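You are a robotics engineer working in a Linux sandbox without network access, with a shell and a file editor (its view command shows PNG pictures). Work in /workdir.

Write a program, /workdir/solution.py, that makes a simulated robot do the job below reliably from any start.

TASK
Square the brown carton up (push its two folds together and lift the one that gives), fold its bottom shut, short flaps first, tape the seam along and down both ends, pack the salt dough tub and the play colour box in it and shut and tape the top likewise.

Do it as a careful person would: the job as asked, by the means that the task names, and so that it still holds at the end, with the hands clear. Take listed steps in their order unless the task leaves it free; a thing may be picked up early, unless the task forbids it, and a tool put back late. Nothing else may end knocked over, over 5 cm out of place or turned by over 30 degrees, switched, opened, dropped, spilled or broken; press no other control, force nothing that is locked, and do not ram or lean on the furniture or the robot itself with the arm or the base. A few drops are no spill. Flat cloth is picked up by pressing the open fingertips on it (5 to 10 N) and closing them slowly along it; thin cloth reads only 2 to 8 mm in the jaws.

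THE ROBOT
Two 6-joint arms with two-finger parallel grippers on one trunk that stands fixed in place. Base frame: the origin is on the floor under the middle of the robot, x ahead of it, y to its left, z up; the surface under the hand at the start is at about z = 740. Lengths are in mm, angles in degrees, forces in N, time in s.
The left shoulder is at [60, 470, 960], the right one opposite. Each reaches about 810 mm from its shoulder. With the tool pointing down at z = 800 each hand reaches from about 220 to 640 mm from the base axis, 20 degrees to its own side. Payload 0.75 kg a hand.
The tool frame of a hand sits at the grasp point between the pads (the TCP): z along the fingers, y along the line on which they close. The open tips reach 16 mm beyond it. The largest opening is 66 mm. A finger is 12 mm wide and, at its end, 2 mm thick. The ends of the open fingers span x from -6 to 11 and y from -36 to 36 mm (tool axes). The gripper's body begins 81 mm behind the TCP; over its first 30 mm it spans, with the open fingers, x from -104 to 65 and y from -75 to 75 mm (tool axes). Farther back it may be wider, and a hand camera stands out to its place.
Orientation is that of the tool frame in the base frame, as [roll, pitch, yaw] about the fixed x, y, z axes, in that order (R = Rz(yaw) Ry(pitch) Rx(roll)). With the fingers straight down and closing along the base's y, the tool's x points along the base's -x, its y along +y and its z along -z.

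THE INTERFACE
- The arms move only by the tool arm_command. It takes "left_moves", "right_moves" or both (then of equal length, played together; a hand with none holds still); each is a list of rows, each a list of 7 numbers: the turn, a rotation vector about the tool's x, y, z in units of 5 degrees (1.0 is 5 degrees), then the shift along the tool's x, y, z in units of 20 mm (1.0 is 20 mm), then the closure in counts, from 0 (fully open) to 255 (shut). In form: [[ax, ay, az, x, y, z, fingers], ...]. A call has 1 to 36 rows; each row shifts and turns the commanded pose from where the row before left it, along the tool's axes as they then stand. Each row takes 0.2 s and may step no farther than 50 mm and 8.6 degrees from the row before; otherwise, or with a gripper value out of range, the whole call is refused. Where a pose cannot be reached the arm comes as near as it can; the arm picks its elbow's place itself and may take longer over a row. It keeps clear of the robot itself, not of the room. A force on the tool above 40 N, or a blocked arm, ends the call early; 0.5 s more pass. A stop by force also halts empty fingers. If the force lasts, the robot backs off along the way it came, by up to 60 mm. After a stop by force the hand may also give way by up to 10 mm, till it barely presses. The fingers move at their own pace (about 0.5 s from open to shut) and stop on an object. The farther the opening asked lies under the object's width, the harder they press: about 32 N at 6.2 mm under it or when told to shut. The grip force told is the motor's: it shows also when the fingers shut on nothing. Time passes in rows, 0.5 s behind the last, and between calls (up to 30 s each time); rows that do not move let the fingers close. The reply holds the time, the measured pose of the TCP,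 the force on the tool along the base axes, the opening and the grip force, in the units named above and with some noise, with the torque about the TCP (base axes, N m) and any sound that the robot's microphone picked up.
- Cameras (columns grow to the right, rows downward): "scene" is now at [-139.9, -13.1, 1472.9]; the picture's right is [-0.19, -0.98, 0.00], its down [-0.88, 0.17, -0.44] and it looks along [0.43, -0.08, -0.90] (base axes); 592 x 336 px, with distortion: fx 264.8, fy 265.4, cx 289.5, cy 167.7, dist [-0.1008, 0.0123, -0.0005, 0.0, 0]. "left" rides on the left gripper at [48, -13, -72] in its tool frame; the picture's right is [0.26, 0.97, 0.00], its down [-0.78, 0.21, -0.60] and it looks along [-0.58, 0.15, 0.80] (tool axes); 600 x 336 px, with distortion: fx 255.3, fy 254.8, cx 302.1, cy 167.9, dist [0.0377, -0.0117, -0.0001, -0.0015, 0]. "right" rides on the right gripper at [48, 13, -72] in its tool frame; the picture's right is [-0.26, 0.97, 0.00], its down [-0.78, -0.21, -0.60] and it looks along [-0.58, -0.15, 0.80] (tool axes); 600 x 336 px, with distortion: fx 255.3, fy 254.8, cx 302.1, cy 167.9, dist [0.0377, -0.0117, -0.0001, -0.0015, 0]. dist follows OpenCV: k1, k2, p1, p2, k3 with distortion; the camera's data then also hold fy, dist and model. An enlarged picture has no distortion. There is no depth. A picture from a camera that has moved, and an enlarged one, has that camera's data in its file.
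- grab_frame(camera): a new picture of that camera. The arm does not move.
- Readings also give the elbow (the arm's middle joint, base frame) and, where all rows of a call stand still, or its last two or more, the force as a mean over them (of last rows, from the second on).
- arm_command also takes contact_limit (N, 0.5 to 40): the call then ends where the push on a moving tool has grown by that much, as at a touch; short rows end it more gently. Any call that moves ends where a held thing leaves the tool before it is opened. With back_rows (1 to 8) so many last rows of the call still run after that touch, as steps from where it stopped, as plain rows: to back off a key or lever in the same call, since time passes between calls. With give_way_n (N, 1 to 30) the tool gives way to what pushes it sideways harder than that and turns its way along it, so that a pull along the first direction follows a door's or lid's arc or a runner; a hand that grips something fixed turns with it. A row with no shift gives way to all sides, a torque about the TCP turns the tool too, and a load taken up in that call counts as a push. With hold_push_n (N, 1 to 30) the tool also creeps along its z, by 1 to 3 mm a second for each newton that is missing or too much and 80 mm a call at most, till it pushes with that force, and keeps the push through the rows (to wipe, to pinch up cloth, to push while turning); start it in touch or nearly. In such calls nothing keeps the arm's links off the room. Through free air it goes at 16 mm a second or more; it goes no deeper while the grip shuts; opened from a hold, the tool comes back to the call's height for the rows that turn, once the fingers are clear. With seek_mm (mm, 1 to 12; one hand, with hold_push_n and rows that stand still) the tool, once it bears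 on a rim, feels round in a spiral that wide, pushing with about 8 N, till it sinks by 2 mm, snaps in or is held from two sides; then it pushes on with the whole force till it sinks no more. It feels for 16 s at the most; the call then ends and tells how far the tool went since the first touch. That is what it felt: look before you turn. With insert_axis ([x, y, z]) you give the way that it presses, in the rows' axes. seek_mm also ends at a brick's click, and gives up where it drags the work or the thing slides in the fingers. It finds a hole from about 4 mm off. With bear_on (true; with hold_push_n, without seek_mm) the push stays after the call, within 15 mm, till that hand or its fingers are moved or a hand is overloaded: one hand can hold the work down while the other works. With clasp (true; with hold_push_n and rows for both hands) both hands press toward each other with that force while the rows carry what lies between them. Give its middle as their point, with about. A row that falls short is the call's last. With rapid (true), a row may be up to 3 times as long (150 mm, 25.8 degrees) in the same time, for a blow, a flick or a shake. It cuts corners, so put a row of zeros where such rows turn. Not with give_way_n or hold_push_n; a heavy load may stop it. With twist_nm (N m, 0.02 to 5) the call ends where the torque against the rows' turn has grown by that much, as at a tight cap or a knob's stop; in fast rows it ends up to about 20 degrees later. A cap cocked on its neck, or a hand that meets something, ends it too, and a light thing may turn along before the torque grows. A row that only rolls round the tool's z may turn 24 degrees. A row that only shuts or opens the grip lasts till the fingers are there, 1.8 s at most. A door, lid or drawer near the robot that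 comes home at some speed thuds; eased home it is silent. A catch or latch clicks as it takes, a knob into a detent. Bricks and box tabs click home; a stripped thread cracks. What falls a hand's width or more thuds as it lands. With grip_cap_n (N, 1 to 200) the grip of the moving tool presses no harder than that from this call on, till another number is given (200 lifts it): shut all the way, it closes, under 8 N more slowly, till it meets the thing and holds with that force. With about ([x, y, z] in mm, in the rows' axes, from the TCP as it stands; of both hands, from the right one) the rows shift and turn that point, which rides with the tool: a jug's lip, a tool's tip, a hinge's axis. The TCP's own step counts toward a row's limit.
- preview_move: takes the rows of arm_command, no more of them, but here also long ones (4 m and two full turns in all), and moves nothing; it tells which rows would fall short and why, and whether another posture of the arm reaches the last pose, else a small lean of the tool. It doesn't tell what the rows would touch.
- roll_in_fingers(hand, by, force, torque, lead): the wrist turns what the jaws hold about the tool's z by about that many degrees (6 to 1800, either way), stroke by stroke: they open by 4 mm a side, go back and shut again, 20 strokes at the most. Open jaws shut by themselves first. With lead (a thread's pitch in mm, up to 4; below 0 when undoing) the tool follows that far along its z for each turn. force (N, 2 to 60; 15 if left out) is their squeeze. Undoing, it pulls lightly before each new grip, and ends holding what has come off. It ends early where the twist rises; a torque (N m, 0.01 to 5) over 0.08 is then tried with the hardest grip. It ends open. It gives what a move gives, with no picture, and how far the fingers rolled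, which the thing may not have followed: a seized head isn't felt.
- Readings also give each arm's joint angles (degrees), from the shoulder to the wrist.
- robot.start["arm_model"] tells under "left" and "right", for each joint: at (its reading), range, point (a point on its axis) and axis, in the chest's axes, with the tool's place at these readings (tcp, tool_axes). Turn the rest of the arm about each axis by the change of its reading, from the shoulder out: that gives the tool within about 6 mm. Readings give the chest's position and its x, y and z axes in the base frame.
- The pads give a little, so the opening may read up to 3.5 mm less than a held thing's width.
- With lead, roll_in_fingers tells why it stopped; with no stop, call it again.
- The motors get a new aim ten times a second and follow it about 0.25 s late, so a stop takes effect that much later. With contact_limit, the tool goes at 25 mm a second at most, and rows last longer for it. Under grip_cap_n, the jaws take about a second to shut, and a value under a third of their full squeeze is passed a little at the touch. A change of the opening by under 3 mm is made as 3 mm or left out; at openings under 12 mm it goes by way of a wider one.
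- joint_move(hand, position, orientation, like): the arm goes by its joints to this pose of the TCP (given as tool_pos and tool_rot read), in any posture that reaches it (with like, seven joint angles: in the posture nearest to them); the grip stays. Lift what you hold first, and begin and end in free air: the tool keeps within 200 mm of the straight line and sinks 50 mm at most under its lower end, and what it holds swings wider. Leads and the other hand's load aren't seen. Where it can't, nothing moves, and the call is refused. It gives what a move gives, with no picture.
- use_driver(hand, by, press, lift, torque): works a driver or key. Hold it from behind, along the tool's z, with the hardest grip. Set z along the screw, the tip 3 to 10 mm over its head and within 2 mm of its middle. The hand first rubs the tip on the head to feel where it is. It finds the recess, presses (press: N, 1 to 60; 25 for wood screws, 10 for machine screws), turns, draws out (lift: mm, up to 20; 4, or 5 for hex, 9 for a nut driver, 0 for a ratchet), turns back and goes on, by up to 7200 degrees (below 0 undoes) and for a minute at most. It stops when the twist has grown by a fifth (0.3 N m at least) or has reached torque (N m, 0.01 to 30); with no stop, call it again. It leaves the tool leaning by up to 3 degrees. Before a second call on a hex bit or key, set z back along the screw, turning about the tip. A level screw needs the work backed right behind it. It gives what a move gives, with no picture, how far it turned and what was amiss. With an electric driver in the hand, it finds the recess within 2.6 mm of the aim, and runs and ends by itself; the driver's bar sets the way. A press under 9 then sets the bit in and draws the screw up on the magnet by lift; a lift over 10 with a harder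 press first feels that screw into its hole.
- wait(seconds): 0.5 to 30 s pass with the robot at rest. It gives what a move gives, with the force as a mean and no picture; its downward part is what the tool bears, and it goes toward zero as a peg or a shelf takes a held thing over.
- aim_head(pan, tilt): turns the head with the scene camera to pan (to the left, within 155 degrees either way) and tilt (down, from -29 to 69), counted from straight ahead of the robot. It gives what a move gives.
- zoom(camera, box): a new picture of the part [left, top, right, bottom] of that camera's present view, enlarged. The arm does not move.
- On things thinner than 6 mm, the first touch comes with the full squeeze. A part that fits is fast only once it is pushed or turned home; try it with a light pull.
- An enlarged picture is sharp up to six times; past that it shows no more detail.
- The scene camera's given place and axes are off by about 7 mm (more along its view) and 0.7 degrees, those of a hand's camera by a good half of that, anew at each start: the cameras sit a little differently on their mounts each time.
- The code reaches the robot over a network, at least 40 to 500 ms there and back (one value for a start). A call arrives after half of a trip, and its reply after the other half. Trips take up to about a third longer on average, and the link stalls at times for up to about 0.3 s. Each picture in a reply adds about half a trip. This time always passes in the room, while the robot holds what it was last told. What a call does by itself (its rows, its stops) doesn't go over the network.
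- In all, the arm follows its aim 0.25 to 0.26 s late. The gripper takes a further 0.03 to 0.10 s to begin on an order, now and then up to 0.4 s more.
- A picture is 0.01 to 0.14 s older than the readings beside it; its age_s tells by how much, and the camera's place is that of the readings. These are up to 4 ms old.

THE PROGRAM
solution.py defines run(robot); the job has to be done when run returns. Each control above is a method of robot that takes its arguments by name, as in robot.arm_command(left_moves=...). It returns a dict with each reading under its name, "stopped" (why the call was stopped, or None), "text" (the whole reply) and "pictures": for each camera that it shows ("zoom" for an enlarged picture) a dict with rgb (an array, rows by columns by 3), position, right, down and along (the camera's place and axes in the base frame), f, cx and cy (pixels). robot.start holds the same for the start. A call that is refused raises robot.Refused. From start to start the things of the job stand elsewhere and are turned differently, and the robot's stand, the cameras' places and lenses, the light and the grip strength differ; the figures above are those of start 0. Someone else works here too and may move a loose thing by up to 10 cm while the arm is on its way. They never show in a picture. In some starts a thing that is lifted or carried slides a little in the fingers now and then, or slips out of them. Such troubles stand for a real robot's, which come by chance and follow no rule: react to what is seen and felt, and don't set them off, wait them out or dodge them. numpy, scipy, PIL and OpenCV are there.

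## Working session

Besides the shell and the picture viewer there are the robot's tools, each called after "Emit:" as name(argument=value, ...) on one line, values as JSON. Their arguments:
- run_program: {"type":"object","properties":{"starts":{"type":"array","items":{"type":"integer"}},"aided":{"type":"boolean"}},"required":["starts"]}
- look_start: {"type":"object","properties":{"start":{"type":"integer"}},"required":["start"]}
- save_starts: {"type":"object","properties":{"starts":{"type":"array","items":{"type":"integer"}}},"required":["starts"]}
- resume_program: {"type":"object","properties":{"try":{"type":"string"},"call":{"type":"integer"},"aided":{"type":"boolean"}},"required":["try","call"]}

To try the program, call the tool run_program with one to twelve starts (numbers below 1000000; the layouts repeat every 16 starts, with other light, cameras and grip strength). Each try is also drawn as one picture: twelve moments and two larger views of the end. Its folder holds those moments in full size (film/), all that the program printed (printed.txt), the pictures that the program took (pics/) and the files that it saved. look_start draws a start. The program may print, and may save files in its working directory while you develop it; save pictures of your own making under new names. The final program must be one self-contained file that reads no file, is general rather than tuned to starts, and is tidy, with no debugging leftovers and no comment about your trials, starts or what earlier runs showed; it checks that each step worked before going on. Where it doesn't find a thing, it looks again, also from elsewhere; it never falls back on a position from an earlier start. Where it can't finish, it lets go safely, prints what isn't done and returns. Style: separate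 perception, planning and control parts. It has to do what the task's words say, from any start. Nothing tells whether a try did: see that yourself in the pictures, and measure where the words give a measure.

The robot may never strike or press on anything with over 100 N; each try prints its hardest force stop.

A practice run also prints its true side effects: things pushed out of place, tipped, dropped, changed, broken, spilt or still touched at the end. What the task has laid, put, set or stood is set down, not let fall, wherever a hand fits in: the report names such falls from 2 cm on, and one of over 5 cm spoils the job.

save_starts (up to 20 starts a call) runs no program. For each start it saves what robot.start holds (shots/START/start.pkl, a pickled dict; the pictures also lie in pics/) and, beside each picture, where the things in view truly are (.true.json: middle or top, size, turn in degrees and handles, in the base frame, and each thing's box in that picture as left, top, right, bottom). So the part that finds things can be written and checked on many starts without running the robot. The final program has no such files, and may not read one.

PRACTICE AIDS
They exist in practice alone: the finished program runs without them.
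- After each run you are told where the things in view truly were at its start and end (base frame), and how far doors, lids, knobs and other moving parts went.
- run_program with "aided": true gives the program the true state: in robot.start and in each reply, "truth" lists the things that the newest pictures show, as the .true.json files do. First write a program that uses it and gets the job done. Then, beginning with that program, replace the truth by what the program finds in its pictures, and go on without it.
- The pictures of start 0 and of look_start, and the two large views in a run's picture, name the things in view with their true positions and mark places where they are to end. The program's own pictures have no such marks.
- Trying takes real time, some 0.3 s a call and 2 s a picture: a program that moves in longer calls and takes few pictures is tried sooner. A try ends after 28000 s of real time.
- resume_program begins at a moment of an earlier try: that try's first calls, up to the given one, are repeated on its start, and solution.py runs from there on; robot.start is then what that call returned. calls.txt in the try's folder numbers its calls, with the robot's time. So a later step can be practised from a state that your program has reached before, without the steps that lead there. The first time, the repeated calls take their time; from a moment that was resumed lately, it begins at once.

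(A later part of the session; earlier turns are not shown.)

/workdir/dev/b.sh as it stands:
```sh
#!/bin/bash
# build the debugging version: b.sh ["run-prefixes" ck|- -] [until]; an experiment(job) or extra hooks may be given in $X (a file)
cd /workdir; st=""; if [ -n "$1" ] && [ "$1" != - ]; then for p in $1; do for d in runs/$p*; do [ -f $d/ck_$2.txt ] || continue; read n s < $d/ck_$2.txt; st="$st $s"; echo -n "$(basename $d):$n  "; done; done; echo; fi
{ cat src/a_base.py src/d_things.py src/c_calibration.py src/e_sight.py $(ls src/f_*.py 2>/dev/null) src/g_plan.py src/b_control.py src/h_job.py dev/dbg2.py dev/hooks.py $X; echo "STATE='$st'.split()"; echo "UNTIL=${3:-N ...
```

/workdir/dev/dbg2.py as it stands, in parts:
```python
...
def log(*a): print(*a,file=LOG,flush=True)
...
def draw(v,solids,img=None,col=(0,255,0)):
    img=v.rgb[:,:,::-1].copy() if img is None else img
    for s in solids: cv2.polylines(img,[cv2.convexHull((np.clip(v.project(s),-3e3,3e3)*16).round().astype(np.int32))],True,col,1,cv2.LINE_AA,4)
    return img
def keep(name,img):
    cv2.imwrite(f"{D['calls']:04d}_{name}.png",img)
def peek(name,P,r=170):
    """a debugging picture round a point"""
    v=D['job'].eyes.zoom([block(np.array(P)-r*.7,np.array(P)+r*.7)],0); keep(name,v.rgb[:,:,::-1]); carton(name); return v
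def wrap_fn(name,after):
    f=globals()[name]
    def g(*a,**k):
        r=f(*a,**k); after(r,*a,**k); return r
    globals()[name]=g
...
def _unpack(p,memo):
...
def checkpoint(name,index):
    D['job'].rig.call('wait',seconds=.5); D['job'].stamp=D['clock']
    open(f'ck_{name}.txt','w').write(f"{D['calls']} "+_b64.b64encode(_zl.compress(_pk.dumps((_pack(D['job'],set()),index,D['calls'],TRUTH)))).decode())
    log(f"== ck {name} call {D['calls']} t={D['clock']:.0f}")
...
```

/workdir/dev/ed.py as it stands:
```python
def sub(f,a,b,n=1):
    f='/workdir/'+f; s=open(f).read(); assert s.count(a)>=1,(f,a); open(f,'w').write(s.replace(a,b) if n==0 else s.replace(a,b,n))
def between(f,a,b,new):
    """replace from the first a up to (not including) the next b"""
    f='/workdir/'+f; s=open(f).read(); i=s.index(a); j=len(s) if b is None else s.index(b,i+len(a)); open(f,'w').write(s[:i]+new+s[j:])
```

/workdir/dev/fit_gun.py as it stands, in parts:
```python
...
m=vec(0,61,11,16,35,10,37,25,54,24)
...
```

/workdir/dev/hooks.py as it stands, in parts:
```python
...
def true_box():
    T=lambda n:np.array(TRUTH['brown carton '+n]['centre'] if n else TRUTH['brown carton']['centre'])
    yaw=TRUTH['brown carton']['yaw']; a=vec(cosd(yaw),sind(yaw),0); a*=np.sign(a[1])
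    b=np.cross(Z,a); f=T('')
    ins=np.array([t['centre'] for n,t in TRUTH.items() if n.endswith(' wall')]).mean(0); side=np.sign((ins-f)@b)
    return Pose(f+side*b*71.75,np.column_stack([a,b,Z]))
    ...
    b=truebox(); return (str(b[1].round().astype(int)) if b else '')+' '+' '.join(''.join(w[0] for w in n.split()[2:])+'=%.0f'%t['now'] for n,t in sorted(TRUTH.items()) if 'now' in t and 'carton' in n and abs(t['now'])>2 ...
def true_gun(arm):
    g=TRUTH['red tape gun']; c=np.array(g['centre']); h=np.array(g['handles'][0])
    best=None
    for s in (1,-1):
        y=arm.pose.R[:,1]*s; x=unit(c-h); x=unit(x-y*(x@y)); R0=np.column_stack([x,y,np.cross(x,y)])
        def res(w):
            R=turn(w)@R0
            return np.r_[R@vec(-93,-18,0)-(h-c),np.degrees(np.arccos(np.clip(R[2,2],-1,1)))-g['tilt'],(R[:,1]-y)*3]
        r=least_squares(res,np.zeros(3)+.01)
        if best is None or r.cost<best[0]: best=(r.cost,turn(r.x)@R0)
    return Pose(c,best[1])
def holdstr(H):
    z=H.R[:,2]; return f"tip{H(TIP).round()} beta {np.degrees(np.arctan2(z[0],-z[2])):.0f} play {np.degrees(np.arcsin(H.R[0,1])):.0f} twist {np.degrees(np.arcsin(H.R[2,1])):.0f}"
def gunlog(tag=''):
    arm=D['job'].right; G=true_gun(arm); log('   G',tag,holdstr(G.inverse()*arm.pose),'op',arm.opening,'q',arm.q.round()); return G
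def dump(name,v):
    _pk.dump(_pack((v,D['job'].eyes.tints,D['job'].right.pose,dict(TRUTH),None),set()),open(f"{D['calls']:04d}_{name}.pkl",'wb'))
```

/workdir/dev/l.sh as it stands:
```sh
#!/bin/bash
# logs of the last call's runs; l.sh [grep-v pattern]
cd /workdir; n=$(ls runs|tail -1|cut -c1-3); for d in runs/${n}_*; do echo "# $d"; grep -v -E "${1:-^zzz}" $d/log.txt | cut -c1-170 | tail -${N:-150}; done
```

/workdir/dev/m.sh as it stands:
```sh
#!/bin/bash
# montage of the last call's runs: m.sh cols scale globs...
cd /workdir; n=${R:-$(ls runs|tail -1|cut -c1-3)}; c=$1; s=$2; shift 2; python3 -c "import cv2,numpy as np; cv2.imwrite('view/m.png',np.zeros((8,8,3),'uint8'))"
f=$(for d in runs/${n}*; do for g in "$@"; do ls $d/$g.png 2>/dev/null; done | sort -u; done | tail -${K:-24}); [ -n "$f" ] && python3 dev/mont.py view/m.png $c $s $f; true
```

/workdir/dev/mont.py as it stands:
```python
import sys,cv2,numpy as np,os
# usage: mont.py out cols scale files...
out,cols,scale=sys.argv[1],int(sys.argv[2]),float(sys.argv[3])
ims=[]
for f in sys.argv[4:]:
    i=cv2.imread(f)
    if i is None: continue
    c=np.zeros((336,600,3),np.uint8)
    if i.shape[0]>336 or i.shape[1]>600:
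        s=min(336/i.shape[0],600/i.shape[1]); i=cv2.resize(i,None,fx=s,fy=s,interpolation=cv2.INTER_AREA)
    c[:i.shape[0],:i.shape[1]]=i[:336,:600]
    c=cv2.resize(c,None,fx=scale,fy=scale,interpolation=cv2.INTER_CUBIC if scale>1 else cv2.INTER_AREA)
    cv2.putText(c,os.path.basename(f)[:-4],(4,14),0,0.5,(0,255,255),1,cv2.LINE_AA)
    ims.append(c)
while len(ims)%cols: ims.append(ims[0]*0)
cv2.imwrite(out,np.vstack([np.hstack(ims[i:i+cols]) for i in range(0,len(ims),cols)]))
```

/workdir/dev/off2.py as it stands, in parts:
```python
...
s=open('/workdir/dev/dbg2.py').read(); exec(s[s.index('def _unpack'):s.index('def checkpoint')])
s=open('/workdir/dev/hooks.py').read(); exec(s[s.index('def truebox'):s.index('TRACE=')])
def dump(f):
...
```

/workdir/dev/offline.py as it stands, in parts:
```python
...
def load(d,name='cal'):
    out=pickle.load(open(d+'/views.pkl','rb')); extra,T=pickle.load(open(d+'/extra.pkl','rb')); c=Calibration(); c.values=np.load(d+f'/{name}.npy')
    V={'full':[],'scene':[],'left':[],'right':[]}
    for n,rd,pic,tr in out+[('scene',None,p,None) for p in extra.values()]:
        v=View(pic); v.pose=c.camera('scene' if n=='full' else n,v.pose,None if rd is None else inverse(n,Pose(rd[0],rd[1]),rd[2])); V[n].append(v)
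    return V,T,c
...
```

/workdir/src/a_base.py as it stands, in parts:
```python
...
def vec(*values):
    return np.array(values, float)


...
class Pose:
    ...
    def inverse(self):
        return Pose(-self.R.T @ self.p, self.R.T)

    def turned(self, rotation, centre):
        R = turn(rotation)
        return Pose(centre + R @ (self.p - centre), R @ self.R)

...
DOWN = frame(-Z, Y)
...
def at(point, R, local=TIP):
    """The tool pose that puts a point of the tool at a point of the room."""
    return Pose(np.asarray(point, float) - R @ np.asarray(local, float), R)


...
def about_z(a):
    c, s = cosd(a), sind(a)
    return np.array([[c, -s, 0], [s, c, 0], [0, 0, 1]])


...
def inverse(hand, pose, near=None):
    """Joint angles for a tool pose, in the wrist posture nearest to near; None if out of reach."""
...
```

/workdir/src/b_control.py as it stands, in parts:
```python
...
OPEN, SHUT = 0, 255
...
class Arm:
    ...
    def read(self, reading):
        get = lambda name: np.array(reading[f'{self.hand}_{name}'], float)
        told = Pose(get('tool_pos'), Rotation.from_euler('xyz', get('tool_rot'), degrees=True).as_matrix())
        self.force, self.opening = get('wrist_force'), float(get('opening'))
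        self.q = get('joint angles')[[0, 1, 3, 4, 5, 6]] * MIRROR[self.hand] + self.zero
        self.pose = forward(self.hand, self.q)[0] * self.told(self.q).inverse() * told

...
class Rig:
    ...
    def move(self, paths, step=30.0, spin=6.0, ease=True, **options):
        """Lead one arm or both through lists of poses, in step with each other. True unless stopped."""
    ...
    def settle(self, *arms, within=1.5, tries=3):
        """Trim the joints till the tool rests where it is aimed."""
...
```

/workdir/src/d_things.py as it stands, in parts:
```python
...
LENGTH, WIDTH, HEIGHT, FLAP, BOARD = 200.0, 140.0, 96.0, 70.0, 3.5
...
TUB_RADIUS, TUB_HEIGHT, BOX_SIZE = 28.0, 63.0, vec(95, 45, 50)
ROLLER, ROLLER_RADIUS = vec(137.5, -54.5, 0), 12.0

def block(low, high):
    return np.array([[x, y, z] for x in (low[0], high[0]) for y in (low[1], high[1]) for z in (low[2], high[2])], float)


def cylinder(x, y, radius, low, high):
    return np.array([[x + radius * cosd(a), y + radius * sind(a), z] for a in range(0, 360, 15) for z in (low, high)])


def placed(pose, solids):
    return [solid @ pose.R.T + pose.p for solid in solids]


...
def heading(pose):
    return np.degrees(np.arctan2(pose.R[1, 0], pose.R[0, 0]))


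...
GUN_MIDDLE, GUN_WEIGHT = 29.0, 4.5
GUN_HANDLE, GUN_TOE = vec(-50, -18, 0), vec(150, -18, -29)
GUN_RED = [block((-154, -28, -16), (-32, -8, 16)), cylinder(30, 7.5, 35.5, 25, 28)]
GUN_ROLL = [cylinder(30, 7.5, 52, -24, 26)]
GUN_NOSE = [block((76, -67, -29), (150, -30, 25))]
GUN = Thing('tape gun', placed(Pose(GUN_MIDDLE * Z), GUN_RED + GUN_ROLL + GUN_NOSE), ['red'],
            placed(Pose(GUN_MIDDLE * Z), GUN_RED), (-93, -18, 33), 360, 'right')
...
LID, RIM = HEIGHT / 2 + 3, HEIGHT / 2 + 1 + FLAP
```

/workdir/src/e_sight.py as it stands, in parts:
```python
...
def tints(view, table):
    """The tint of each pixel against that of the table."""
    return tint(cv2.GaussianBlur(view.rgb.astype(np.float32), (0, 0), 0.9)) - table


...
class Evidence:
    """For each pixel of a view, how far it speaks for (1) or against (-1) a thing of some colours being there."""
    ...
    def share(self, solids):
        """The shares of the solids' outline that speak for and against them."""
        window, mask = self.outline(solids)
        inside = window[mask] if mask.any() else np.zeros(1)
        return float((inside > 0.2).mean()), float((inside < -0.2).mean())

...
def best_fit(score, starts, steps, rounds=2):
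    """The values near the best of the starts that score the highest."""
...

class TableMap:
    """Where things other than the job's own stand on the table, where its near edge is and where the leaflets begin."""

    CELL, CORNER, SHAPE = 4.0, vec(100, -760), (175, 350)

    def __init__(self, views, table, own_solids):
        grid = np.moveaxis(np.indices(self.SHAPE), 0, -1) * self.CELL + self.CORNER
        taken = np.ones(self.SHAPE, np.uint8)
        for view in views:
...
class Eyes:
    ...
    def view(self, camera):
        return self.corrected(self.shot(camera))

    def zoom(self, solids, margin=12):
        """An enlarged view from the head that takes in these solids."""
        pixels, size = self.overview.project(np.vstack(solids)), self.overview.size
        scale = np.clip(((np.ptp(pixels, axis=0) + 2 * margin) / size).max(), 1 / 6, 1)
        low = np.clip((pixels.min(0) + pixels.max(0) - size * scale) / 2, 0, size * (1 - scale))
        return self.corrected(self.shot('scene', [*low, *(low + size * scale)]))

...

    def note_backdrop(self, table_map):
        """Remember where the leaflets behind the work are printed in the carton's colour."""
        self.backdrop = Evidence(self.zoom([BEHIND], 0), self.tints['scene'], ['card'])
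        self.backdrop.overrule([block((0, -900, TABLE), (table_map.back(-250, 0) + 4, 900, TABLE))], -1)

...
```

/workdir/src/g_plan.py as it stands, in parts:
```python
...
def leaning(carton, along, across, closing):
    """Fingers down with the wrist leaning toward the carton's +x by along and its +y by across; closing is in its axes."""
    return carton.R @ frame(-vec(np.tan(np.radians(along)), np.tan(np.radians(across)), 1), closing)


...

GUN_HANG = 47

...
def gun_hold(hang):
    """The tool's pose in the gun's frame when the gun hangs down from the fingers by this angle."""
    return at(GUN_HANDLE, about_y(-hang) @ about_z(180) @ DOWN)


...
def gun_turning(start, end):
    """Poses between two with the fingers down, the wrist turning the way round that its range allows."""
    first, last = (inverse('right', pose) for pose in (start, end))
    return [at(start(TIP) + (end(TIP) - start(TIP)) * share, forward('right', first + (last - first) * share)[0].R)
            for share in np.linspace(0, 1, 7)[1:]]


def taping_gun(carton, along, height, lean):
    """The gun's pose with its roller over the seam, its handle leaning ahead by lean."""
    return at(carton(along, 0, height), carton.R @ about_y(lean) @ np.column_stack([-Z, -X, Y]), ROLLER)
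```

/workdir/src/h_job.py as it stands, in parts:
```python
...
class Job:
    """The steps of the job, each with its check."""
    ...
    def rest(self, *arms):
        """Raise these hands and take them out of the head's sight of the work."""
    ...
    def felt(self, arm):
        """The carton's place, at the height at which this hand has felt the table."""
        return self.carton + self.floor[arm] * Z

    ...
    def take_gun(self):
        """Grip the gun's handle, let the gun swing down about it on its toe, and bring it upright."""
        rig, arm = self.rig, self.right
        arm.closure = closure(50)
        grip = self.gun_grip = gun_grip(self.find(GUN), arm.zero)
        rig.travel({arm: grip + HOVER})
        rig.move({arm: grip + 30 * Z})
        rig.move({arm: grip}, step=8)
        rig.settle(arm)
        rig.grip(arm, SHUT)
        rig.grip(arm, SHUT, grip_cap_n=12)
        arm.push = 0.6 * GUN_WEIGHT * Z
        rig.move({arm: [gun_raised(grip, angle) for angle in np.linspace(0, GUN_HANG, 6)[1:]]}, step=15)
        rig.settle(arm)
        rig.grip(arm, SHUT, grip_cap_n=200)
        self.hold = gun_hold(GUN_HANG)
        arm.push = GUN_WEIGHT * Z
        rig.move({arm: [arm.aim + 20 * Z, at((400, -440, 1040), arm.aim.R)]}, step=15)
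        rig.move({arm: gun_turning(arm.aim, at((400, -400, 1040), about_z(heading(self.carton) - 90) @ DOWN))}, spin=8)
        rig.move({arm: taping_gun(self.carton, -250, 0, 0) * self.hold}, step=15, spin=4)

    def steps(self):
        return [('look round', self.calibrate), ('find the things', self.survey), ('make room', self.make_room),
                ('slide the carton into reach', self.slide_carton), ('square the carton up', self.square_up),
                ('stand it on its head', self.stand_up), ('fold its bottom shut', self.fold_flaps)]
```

Emit:
resume_program(try="092_start0", call=247, aided=true)

```text
start 0: the program ran to its end; ended at 462 s after 24 calls; force stops 0; side effects: parcel back bottom is still touched; parcel front bottom is still touched; parcel gun is still touched; picture: runs/093_start0/film.png
truly, at the start (base frame, mm): brown carton middle [472.0, -96.0, 742.0], turned -92.0 degrees; salt dough tub middle [300.0, 72.0, 771.0], turned 142.0 degrees; brown carton inside top [430.0, -95.0, 813.0], turned -92.0 degrees; play colour box middle [466.0, 128.0, 765.0], turned -179.0 degrees; brown carton back bottom flap middle [384.0, -233.0, 751.0], turned to 0.0 degrees (shut 90.0, open 0.0); brown carton front bottom flap middle [388.0, -93.0, 742.0], turned to 0.0 degrees (shut 90.0, open 0.0); brown carton left bottom flap middle [393.0, -63.0, 748.0], turned to 0.0 degrees (shut 90.0, open 0.0); brown carton back wall middle [468.0, -236.0, 751.0], turned to 178.0 degrees (shut 90.0, open 0.0); brown carton left wall middle [473.0, -66.0, 748.0], turned to 2.0 degrees (shut 90.0, open 0.0); noodle die middle [328.0, 350.0, 747.0], turned 90.0 degrees; pin cap middle [423.0, 350.0, 749.0], turned 90.0 degrees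; brown carton back top flap middle [551.0, -238.0, 751.0], turned to 0.0 degrees (shut 90.0, open 0.0); brown carton left top flap middle [552.0, -68.0, 748.0], turned to 0.0 degrees (shut 90.0, open 0.0); brown carton front top flap middle [555.0, -98.0, 742.0], turned to 0.0 degrees (shut 90.0, open 0.0); press piston middle [528.0, 345.0, 777.0], turned 90.0 degrees; red tape gun middle [436.0, -430.0, 769.0], turned 5.0 degrees
truly, at the end (base frame, mm): brown carton middle [302.0, -172.0, 859.0], turned -44.0 degrees; salt dough tub middle [353.0, 254.0, 771.0], turned 163.0 degrees; brown carton inside top [352.0, -120.0, 901.0], turned -44.0 degrees; play colour box middle [467.0, 242.0, 765.0], turned 136.0 degrees; brown carton left bottom flap middle [306.0, -77.0, 903.0], turned to 90.0 degrees (shut 90.0, open 0.0); brown carton left wall middle [281.0, -52.0, 859.0], turned to 87.6 degrees (shut 90.0, open 0.0); red tape gun middle [530.0, -273.0, 1075.0], turned -28.0 degrees; brown carton front bottom flap middle [327.0, -146.0, 907.0], turned to 90.3 degrees (shut 90.0, open 0.0); brown carton back bottom flap middle [381.0, -98.0, 907.0], turned to 90.3 degrees (shut 90.0, open 0.0); brown carton right bottom flap middle [403.0, -167.0, 903.0], turned to 90.6 degrees (shut 90.0, open 0.0); brown carton left top flap middle [281.0, -52.0, 779.0], turned to 0.0 degrees (shut 90.0, open 0.0); brown carton front top flap middle [303.0, -172.0, 775.0], turned to 1.3 degrees (shut 90.0, open 0.0); carton leaflet middle [723.0, -116.0, 873.0], turned -91.0 degrees
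truly, parts that move: brown carton back bottom flap turns from 90 (shut) to 0 (open) degrees: 0 at the start, 0 to 90.3 on the way, 90.3 at the end; brown carton front bottom flap turns from 90 (shut) to 0 (open) degrees: 0 at the start, 0 to 90.4 on the way, 90.3 at the end; brown carton left bottom flap turns from 90 (shut) to 0 (open) degrees: 0 at the start, 0 to 96.1 on the way, 90 at the end; brown carton back wall turns from 90 (shut) to 0 (open) degrees: 178 at the start, 89.2 to 178 on the way, 92.4 at the end; brown carton left wall turns from 90 (shut) to 0 (open) degrees: 2 at the start, 2 to 90.8 on the way, 87.6 at the end; brown carton back top flap turns from 90 (shut) to 0 (open) degrees: 0 at the start, -1.6 to 2 on the way, 1.3 at the end; brown carton left top flap turns from 90 (shut) to 0 (open) degrees: 0 at the start, 0 to 0 on the way, 0 at the end; brown carton front top flap turns from 90 (shut) to 0 (open) degrees: 0 at the start, 0 to 4.4 on the way, 1.3 at the end
```

```bash
cd /workdir; dev/l.sh "   T "; dev/m.sh 3 0.8 "*_g" "*_h"
```

```text
# runs/093_start0
   248 see gun S [ 433.6 -429.     4.7]  err [-2.4  1.  -0.3]
   G  tip[-45. -17.  -9.] beta 52 play -0 twist -3 op 22.0 q [  5.  15.  98.   0.  67. 172.]
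   G  tip[-45. -18.  -7.] beta 53 play -0 twist 3 op 21.7 q [  5.  -3.  95.  -0.  89. 173.]
   G  tip[-35. -23.   4.] beta 53 play 0 twist -0 op 21.7 q [ 12.  -2.  93.   0.  89. -37.]
   G  tip[-40. -23.   5.] beta 52 play 1 twist -2 op 21.7 q [  7.   9.  89.  34.  53. -55.]
== ck g call 265 t=453
   G  tip[-39. -22.   6.] beta 52 play 0 twist 0 op 21.7 q [ -3.  27.  68.  46.  73. -53.]
   G  tip[-40. -22.   5.] beta 52 play 0 twist -2 op 21.7 q [ 13.   3.  91.  30.  53. -47.]
   G  tip[-41. -21.   5.] beta 53 play 1 twist 0 op 21.7 q [ 27.  -6. 100.  -3.  38. -30.]
DONE 461.6
```

View /workdir/view/m.png

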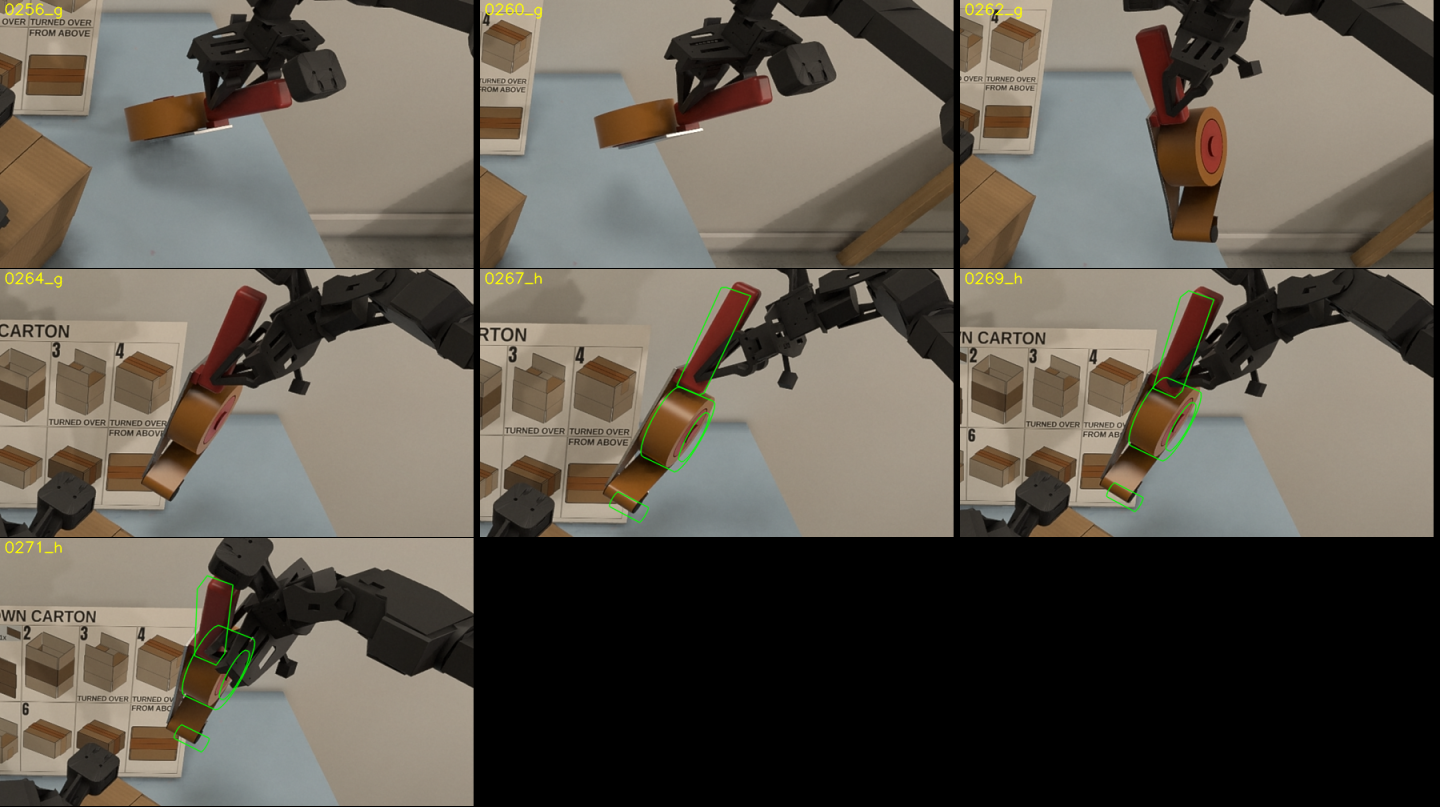

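```bash
cd /workdir; cat dev/off2.py; cat > /tmp/e.py <<'E'
exec(open('/workdir/dev/ed.py').read())
sub('src/d_things.py',"GUN_NOSE =","GUN_TAPE = [np.vstack([cylinder(*ROLLER[:2], ROLLER_RADIUS, -24, 24), [(75, 33, -24), (75, 33, 24)]])]\nGUN_NOSE =")
sub('src/e_sight.py',"class TableMap:",'''def held_gun(view, table, tool, hold):
    """The tool's pose in the frame of the gun that it holds, starting from a guess; None if no gun shows there."""
    red, whole = Evidence(view, table, ['red']), Evidence(view, table, ['red', 'roll', 'card'])
    changed = lambda values: hold.turned(values[:3], GUN_HANDLE) + (values[3], 0, values[4])
    parts = lambda values, solids: placed(tool * changed(values).inverse(), solids)
    likely = vec(2, 12, 3, 15, 6)

    def score(values):
        return (red.score(parts(values, GUN_RED)) + whole.score(parts(values, GUN_RED + GUN_ROLL + GUN_TAPE))
                - 20 * np.sum((values / likely) ** 2))

    values = best_fit(score, [(0, hang, 0, slide, 0) for hang in range(-20, 21, 5) for slide in (-30, -15, 0, 15)], likely, 3)
    shown, against = whole.share(parts(values, GUN_ROLL + GUN_TAPE))
    return changed(values) if shown > 0.6 and against < 0.15 else None


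class TableMap:''')
E
python3 /tmp/e.py; cat > /tmp/t.py <<'E'
exec(open('/workdir/dev/off2.py').read())
import sys,glob,time
exec(open('/workdir/src/g_plan.py').read())
src=open('/workdir/dev/hooks.py').read(); exec(src[src.index('def true_gun'):src.index('def gunlog')])
ims=[]
for f in sorted(glob.glob('runs/093_start0/*_[gh].pkl'))[1:]:
    v,t,tool,T,_=_unpack(_pk.load(open(f,'rb')),{}); TRUTH.update(T)
    class A: pose=tool
    t0=time.time(); H=held_gun(v,t['scene'],tool,gun_hold(47)); G=true_gun(A)+(-5,-2,0)
    print(f[-10:],H and holdstr(H),'| true',holdstr(G.inverse()*tool),H and G.inverse()((tool*H.inverse())(ROLLER))-ROLLER,round(time.time()-t0,1))
    im=draw(v,placed(tool*(H or gun_hold(47)).inverse(),GUN_RED+GUN_ROLL+GUN_TAPE)); ims.append(im)
cv2.imwrite('view/m.png',np.vstack([np.hstack(ims[:3]),np.hstack(ims[3:6])]))
E
python3 /tmp/t.py
```

```text
import pickle,glob,sys
exec(open('/workdir/dev/offline.py').read())
s=open('/workdir/dev/dbg2.py').read(); exec(s[s.index('def _unpack'):s.index('def checkpoint')])
s=open('/workdir/dev/hooks.py').read(); exec(s[s.index('def truebox'):s.index('TRACE=')])
def dump(f):
    global TRUTH
    v,tn,back,TRUTH,r=_unpack(pickle.load(open(f,'rb')),{}); return v,tn,back,r
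def grey(w): return np.dstack([(w*127+127).astype(np.uint8)]*3)Traceback (most recent call last):
  File "/tmp/t.py", line 7, in <module>
    v,t,tool,T,_=_unpack(_pk.load(open(f,'rb')),{}); TRUTH.update(T)
                         ^^^
NameError: name '_pk' is not defined
```

View /workdir/view/m.png

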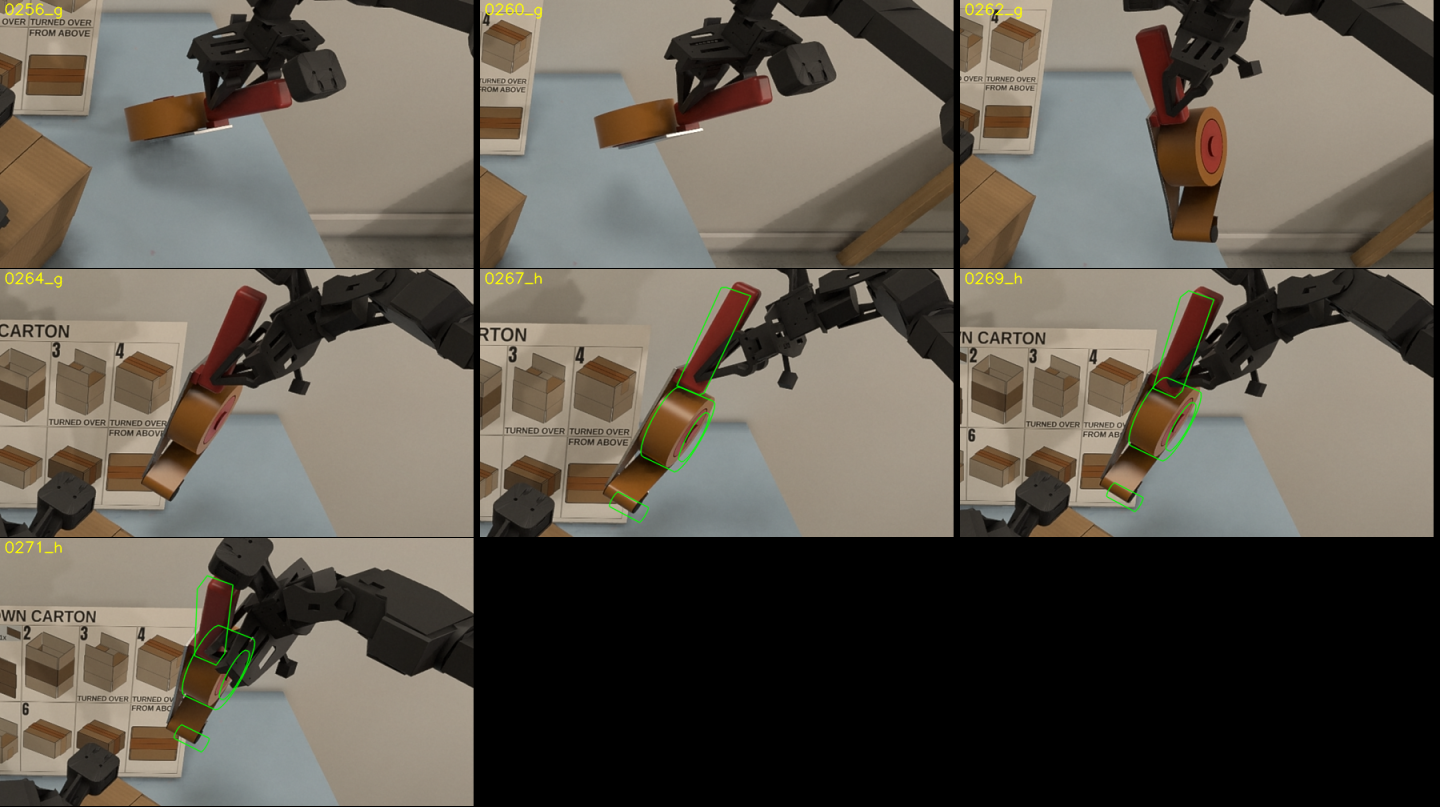

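```bash
cd /workdir; sed -i 's/v,t,tool,T,_=_unpack(_pk.load(open(f,.rb.)),{}); TRUTH.update(T)/v,t,tool,_=dump(f)/' /tmp/t.py; python3 /tmp/t.py && python3 -c "
import cv2; i=cv2.imread('view/m.png'); cv2.imwrite('view/m.png',cv2.resize(i,None,fx=.75,fy=.75,interpolation=cv2.INTER_AREA))"
```

```text
0260_g.pkl tip[-49. -18.  -2.] beta 52 play 1 twist -3 | true tip[-41. -17.  -3.] beta 53 play -0 twist 3 [ 6.6 -3.2  6.4] 0.2
0262_g.pkl tip[-45. -18.  -2.] beta 55 play -3 twist 0 | true tip[-38. -20.   1.] beta 53 play 0 twist -0 [ 9.2  8.6 -5.7] 0.2
0264_g.pkl tip[-45. -18.   0.] beta 54 play -2 twist -2 | true tip[-40. -20.   1.] beta 52 play 1 twist -2 [ 7.   8.1 -4.1] 0.2
0267_h.pkl tip[-45. -18.  -1.] beta 54 play -6 twist -2 | true tip[-39. -20.   1.] beta 52 play 0 twist 0 [ 8.8 17.6 -2.9] 0.2
0269_h.pkl tip[-46. -18.  -0.] beta 54 play -3 twist -1 | true tip[-39. -19.   0.] beta 52 play 0 twist -2 [ 8.5 10.6 -7.5] 0.2
0271_h.pkl tip[-42. -18.  -1.] beta 53 play -1 twist -1 | true tip[-40. -19.   1.] beta 53 play 1 twist 0 [ 3.8  4.8 -0.6] 0.2
```

View /workdir/view/m.png

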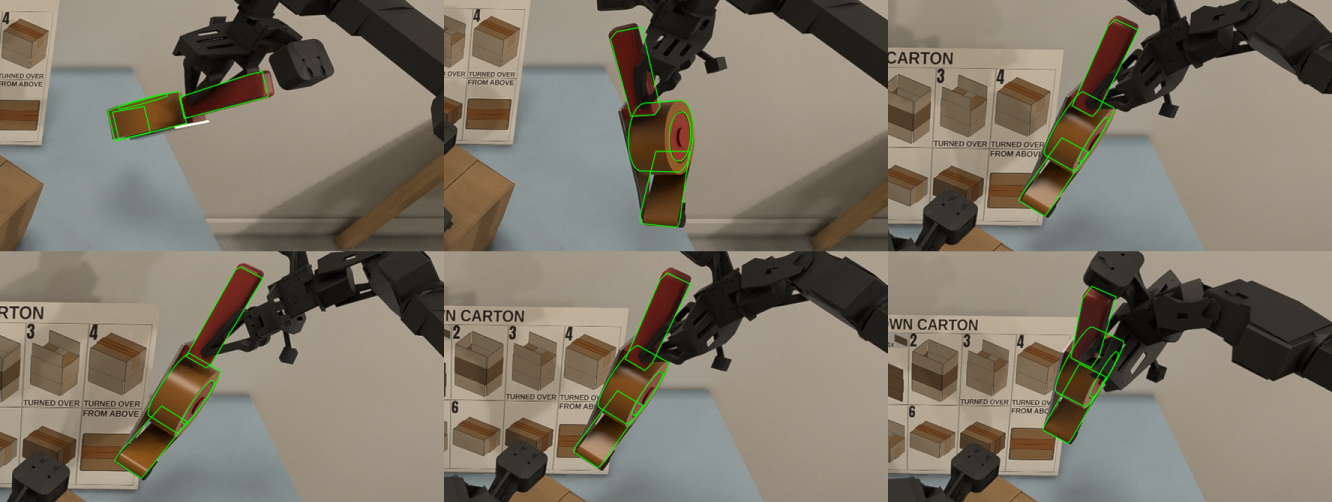

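```bash
cd /workdir; cat > /tmp/t.py <<'E'
exec(open('/workdir/dev/off2.py').read())
import sys,glob,time
exec(open('/workdir/src/g_plan.py').read())
src=open('/workdir/dev/hooks.py').read(); exec(src[src.index('def true_gun'):src.index('def gunlog')])
V=[]
for f in sorted(glob.glob('runs/093_start0/*_[gh].pkl'))[1:]:
    v,t,tool,_=dump(f)
    class A: pose=tool
    V.append((v,tool,Evidence(v,t['scene'],['red']),Evidence(v,t['scene'],['red','roll']),true_gun(A)+(-5,-2,0)))
def model(m):
    rx,ry,he,rr,hy,z0,z1,hz=m
    red=[block((he,hy-10,hz-16),(-32,hy+10,hz+16)),cylinder(30,7.5,35.5,z1-1,z1+2)]
    return red,red+[cylinder(30,7.5,rr,z0,z1),np.vstack([cylinder(rx,ry,12,z0,z1),[(75,33,z0),(75,33,z1)]])]
hold=lambda v:gun_hold(52).turned(v[:3],GUN_HANDLE)+(v[3],v[4],v[5])
def sc(x):
    red,whole=model(x[6:14]); s=0
    for v,tool,r,w,_ in V:
        G=tool*hold(x).inverse()+x[14:17]; s+=r.score(placed(G,red))+w.score(placed(G,whole))
    return s-5*np.sum(x[14:17]**2)
x=vec(0,0,0,8,0,0,139,-53,-155,52,-18,-24,26,0,0,0,0)
st=vec(2,2,2,4,3,3,4,4,4,2,2,2,2,2,2,2,2)
for i in range(3):
    x=best_fit(sc,[x],st,2); print(x,sc(x))
print(holdstr(hold(x)))
ims=[]
for v,tool,r,w,Gt in V:
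    G=tool*hold(x).inverse()+x[14:17]; print(Gt.inverse()(G(x[6],x[7],0)),Gt.inverse()(G(x[8],x[10],0)),Gt.inverse()(G(30,7.5,0)))
    ims.append(draw(v,placed(G,model(x[6:14])[1]))[:,130:470])
cv2.imwrite('view/m.png',np.vstack([np.hstack(ims[:3]),np.hstack(ims[3:6])]))
E
python3 /tmp/t.py; cat dev/fit_gun.py | head -30
```

```text
[   5.8   -1.7    2.1    0.1   -2.7   -1.9  129.   -48.6 -155.2   43.6  -20.   -19.5   24.1   -3.7    1.2   -1.6    1.9] 40187.30565430154
[   5.8   -1.9    2.    -0.3   -4.1   -3.6  127.   -51.5 -156.    42.4  -21.4  -19.7   22.6   -5.8    1.8   -2.1    1.2] 40087.7269605583
[   6.    -2.1    1.8   -0.7   -5.5   -5.1  125.9  -55.9 -156.    41.8  -22.5  -21.3   20.9   -8.     2.3   -2.5    1.3] 39992.062258997394
tip[-51. -23.  -5.] beta 54 play 2 twist -6
[134.  -57.2   6. ] [-146.5  -13.8    6.4] [40.3  8.9 -2.4]
[137.2 -53.6   5.9] [-143.6  -12.7    9.1] [43.  12.   1.9]
[135.1 -52.4   3.2] [-145.9  -13.     9.5] [40.5 12.9  1.6]
[134.1 -53.5   5.1] [-146.8  -12.4    9.3] [39.8 12.1  0.8]
[135.  -52.6   1.8] [-145.8  -11.4    9.3] [40.8 13.2  0.8]
[136.4 -50.6   4.9] [-144.7  -11.3    8.9] [41.8 14.5  0.7]
exec(open('/workdir/dev/offline.py').read())
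D=[]
for d in DS:
    V,T,c=load(d); tab=table_tint(V['full'])
    if 'red tape gun' not in T: continue
    g=T['red tape gun']; P=upright(*g['centre'][:2],g['yaw'],769)
    zs=[v for v in V['scene'] if all(((u>0)&(u<v.size)).all() for u in [v.project(np.vstack(placed(P,GUN_RED)))])]
    if zs: v=max(zs,key=lambda v:v.focal[0]); D.append([P,Evidence(v,tab,['red']),Evidence(v,tab,['red','roll'],),v])
def model(m):
    h=placed(Pose((-93,-18,0),about_z(m[0])),[block((-m[1],-m[2],-m[3]),(m[1],m[2],m[3]))])
    return h+[cylinder(m[4],m[5],m[6],m[7]-2,m[7])], h+[cylinder(m[4],m[5],m[8],-m[9],m[7])]
m=vec(0,61,11,16,35,10,37,25,54,24)
sc=lambda P,e,f,m:e.score(placed(P,model(m)[0]))+f.score(placed(P,model(m)[1]))
for it in range(4):
    for x in D:
        s=best_fit(lambda s:sc(x[0]+vec(*s,0),x[1],x[2],m),[(0,0)],[6,6]); x[0]=x[0]+vec(*s,0)
    m=best_fit(lambda m:sum(sc(*x[:3],m) for x in D),[m],[2,3,2,2,3,3,3,3,3,3]); print(m)
sheet([draw(x[3],placed(x[0],model(m)[0]+model(m)[1]+[cylinder(*ROLLER[:2],12,-26,26)])) for x in D[:4]],2,1.25)
```

View /workdir/view/m.png

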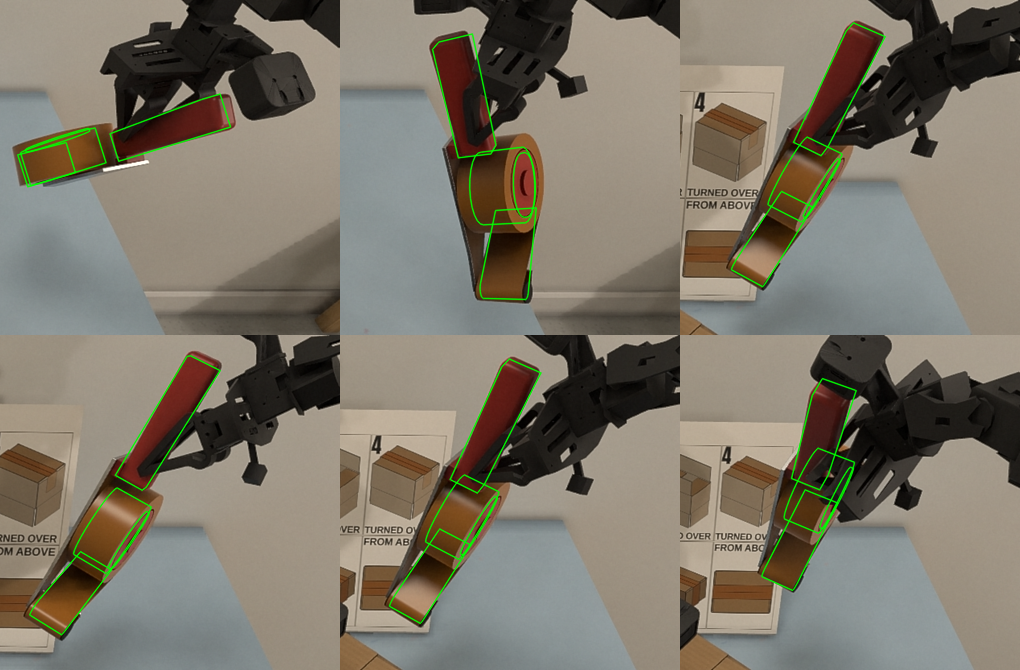

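```bash
cd /workdir; cat > /tmp/t.py <<'E'
exec(open('/workdir/dev/off2.py').read())
import sys,glob,time
exec(open('/workdir/src/g_plan.py').read())
src=open('/workdir/dev/hooks.py').read(); exec(src[src.index('def true_gun'):src.index('def gunlog')])
for roll,roller,he,hy,z1 in (((30,7.5),(137.5,-54.5),-154,-18,26),((35,10),(141.5,-50.5),-154,-18,26),((35,10),(141.5,-50.5),-155,-18,24),((35,12),(141.5,-50.5),-155,-18,24),((33,10),(139,-52),-155,-18,24)):
    GUN_RED=[block((he,hy-10,-16),(-31,hy+10,16)),cylinder(*roll,35.5,z1-1,z1+2)]; GUN_ROLL=[cylinder(*roll,52,-24,z1)]
    ROLLER=vec(*roller,0); GUN_TAPE=[np.vstack([cylinder(*roller,12,-24,24),[(roll[0]+45,roll[1]+25,z) for z in (-24,24)]])]
    ims=[]; print(roll,roller,he,z1)
    for f in sorted(glob.glob('runs/093_start0/*_[gh].pkl'))[1:]:
        v,t,tool,_=dump(f)
        class A: pose=tool
        H=held_gun(v,t['scene'],tool,gun_hold(47)); G=true_gun(A)+(-5,-2,0); g=tool*H.inverse()
        s=Evidence(v,t['scene'],['red']).score(placed(g,GUN_RED))+Evidence(v,t['scene'],['red','roll','card']).score(placed(g,GUN_RED+GUN_ROLL+GUN_TAPE))
        if f[-10:-6] in('0262','0264','0271'): print('  ',f[-10:-6],holdstr(H),G.inverse()(g(ROLLER)),round(s))
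        ims.append(draw(v,placed(g,GUN_RED+GUN_ROLL+GUN_TAPE))[:,130:470])
    if he==-155 and roll==(35,10): cv2.imwrite('view/m.png',cv2.resize(np.hstack(ims[:3]),None,fx=1.4,fy=1.4))
E
python3 /tmp/t.py
```

```text
(30, 7.5) (137.5, -54.5) -154 26
   0262 tip[-45. -18.  -2.] beta 55 play -3 twist 1 [146.8 -46.4  -5.4] 14613
   0264 tip[-43. -18.  -0.] beta 54 play -2 twist -2 [142.2 -49.4  -3.7] 10469
   0271 tip[-43. -18.  -1.] beta 53 play -1 twist -1 [142.1 -48.6  -0.6] 5862
(35, 10) (141.5, -50.5) -154 26
   0262 tip[-44. -18.  -1.] beta 55 play -3 twist 0 [148.9 -42.1  -6.6] 14679
   0264 tip[-44. -18.   0.] beta 54 play -2 twist -2 [146.9 -44.3  -3.9] 10451
   0271 tip[-40. -18.  -1.] beta 54 play -0 twist -1 [142.4 -48.3  -1.2] 5886
(35, 10) (141.5, -50.5) -155 24
   0262 tip[-44. -18.  -2.] beta 55 play -3 twist 0 [149.2 -41.6  -5.5] 14575
   0264 tip[-44. -18.   0.] beta 54 play -3 twist -1 [147.1 -40.6  -5.2] 10289
   0271 tip[-41. -18.  -1.] beta 54 play -2 twist -0 [144.3 -44.1  -2. ] 5744
(35, 12) (141.5, -50.5) -155 24
   0262 tip[-45. -18.  -2.] beta 55 play -3 twist 0 [150.  -41.6  -6.1] 14551
   0264 tip[-44. -18.   0.] beta 54 play -2 twist -1 [147.8 -42.6  -5.2] 10306
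   0271 tip[-44. -18.  -0.] beta 54 play -1 twist -2 [146.2 -45.8  -1.6] 5876
(33, 10) (139, -52) -155 24
   0262 tip[-45. -18.  -2.] beta 55 play -3 twist 1 [147.8 -44.6  -5.3] 14585
   0264 tip[-44. -18.  -0.] beta 54 play -2 twist -1 [145.2 -44.6  -4.5] 10318
   0271 tip[-43. -18.  -1.] beta 53 play -1 twist -1 [143.7 -46.4  -1.1] 5797
```

View /workdir/view/m.png

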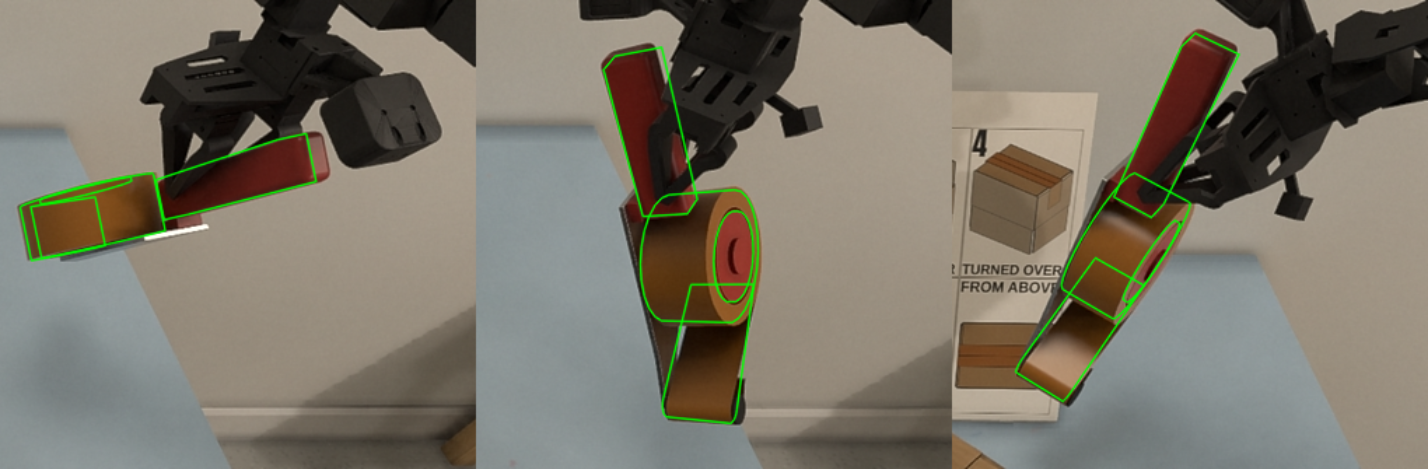

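```bash
cd /workdir; cat > /tmp/e.py <<'E'
exec(open('/workdir/dev/ed.py').read())
sub('src/d_things.py',"vec(137.5, -54.5, 0)","vec(141.5, -50.5, 0)")
between('src/d_things.py',"GUN_RED =","GUN = Thing","""GUN_RED = [block((-154, -28, -16), (-31, -8, 16)), cylinder(35, 10, 35.5, 25, 28)]
GUN_ROLL = [cylinder(35, 10, 52, -24, 26)]
GUN_TAPE = [np.vstack([cylinder(*ROLLER[:2], ROLLER_RADIUS, -24, 24), [(80, 35, -24), (80, 35, 24)]])]
GUN_NOSE = [block((80, -63, -29), (154, -26, 25))]
""")
between('src/e_sight.py',"    changed = lambda values: hold.turned","    shown, against = whole.share",'''    changed = lambda values: hold.turned(values[0] * Y, GUN_HANDLE) + values[1] * X
    parts = lambda values, solids: placed(tool * changed(values).inverse(), solids)
    score = lambda values: red.score(parts(values, GUN_RED)) + whole.score(parts(values, GUN_RED + GUN_ROLL + GUN_TAPE))
    values = best_fit(score, list(product(range(-20, 21, 5), range(-45, 16, 10))), (6, 10), 3)
''')
sub('src/e_sight.py',"    def note_backdrop",'''    def gun_hold(self, tool, guess):
        """The pose of the tool in the frame of the gun that hangs from it."""
        return held_gun(self.zoom(placed(tool * guess.inverse(), GUN_RED + GUN_TAPE), 22), self.tints['scene'], tool, guess)

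    def note_backdrop''')
sub('src/g_plan.py',"GUN_HANG = 47","GUN_HANG = 43")
between('src/h_job.py',"        self.hold = gun_hold(GUN_HANG)","    def steps(self):",'''        arm.push = GUN_WEIGHT * Z
        rig.move({arm: [arm.aim + 20 * Z, at((400, -440, 1040), arm.aim.R)]}, step=15)
        rig.move({arm: gun_turning(arm.aim, at((400, -400, 1040), about_z(heading(self.carton) - 90) @ DOWN))}, spin=8)
        self.hold = self.eyes.gun_hold(arm.pose, gun_hold(GUN_HANG + 5))

    def roll(self, along, height, lean, forward=0.0, down=0.0, step=6):
        """Take the gun's roller to a place at the seam, pressing forward along it and down; the left hand braces."""
        left, right, carton = self.left, self.right, self.felt(self.right)
        right.push = carton.R @ vec(forward, 0, GUN_WEIGHT - down)
        paths = {right: taping_gun(carton, along, height, lean) * self.hold}
        if left.push.any():
            left.push, paths[left] = carton.R @ vec(-0.6 * forward, 0, left.push[2]), left.aim
        return self.rig.move(paths, step=step, spin=4)

    def lay_tape(self):
        rig, left, carton, roll = self.rig, self.left, self.carton, self.roll
        wall, top = LENGTH / 2 + BOARD + ROLLER_RADIUS, LID + ROLLER_RADIUS
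        roll(-190, 70, 0, step=15)
        roll(-wall - 15, 0, -18, step=10)
        rig.settle(self.right)
        roll(-wall, 0, -18, 6)
        for height in (0, 15, 30, 45):
            roll(-wall, height, -18, 12)
        roll(-wall + 1, 54, -15, 11, 3)
        roll(-wall + 4, 60, -10, 8, 8)
        roll(-wall + 12, top, 0, 4, 14)
        for along in (-85, -65, -45, -25, -5):
            roll(along, top, 10, 3, 14)
        left.push = np.zeros(3)
        rig.move({left: [left.aim + carton.R @ vec(20, 0, 50), left.aim + carton.R @ vec(60, -90, 110)]})
        for along, lean in ((15, 20), (35, 30), (55, 40), (75, 50)):
            roll(along, top, lean, 3, 14)
        left.closure = SHUT
        holder = at(self.felt(left)(-35, 0, LID), leaning(carton, 36, -27, (-0.57, -0.82, 0)))
        rig.move({left: [holder + carton.R @ vec(0, -60, 70), holder + 15 * Z]})
        rig.settle(left)
        for force in (8, 22):
            left.push = -force * Z
            rig.move({left: holder}, step=5)
        roll(92, top, 56, 2, 10)
        roll(108, top + 3, 58, 2)
        roll(110, 58, 58)
        roll(108, 58, 60, -4)
        roll(104, 58, 60, -7)
        for height in (50, 40, 25, 10):
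            roll(102, height, 60, -7, 3)
        for along, height, lean in ((115, 10, 60), (135, 10, 55), (165, 10, 50), (165, 90, 30)):
            roll(along, height, lean)

''')
E
python3 /tmp/e.py
cat >> dev/hooks.py <<'E'
def _hg(r,view,table,tool,hold):
    keep('held',draw(view,placed(tool*(r or hold).inverse(),GUN_RED+GUN_ROLL+GUN_TAPE))); log('   held',r and holdstr(r))
    if 'red tape gun' in TRUTH: gunlog('true')
wrap_fn('held_gun',_hg)
ROLLPICS=[None]
_roll=Job.roll
def _roll2(self,a,z,l,fa=0,fd=0,**k):
    r=_roll(self,a,z,l,fa,fd,**k); R=self.right; F=self.felt(R); heard='heard' in self.rig.reply['text'] and self.rig.reply['text'].split('heard')[1][2:6]
    if ROLLPICS[0] is not None:
        s=f"{D['calls']} aim{vec(a,z,l,fa,fd).round()} est{F.inverse()((R.pose*self.hold.inverse())(ROLLER)).round()} F{(F.R.T@R.force).round()} {heard or ''}"
        if ROLLPICS[0](a,z,l):
            v=self.eyes.zoom([block(F(min(max(a,-70),70),0,50)-60,F(min(max(a,-70),70),0,50)+60)],0); keep('r',v.rgb[:,:,::-1]); v=self.eyes.view('scene')
            if 'red tape gun' in TRUTH:
                G=true_gun(R); B=true_box(); s+=f" | true{B.inverse()(G(ROLLER)).round()} lean {np.degrees(np.arcsin(-G.R[:,0]@B.R[:,0])):.0f} side {np.degrees(np.arcsin(-G.R[:,0]@B.R[:,1])):.0f} box{(F.inverse()*B).p.round()} {heading(B):.0f}"
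        log(' '.join(s.split()).replace('[ ','[').replace('.]',']').replace('. ',' '))
    return r
Job.roll=_roll2
E
cat > /tmp/x.py <<'E'
def experiment(job):
    rig,R=job.rig,job.right
    job.take_gun()
    checkpoint('g',7)
    ROLLPICS[0]=lambda a,z,l:(round(a),round(z)) in {(-116,0),(-116,45),(-112,60),(-104,63),(-65,63),(-5,63),(75,63),(108,66),(110,58),(104,58),(102,10),(165,10),(165,90)}
    job.lay_tape()
    job.left.push=np.zeros(3); job.rest(job.left)
    job.roll(60,200,0,step=15);job.roll(-200,200,0,step=15); peek('r',job.carton(0,0,30),150)
E
X=/tmp/x.py dev/b.sh 092 7
```

```text
092_start0:247  
```

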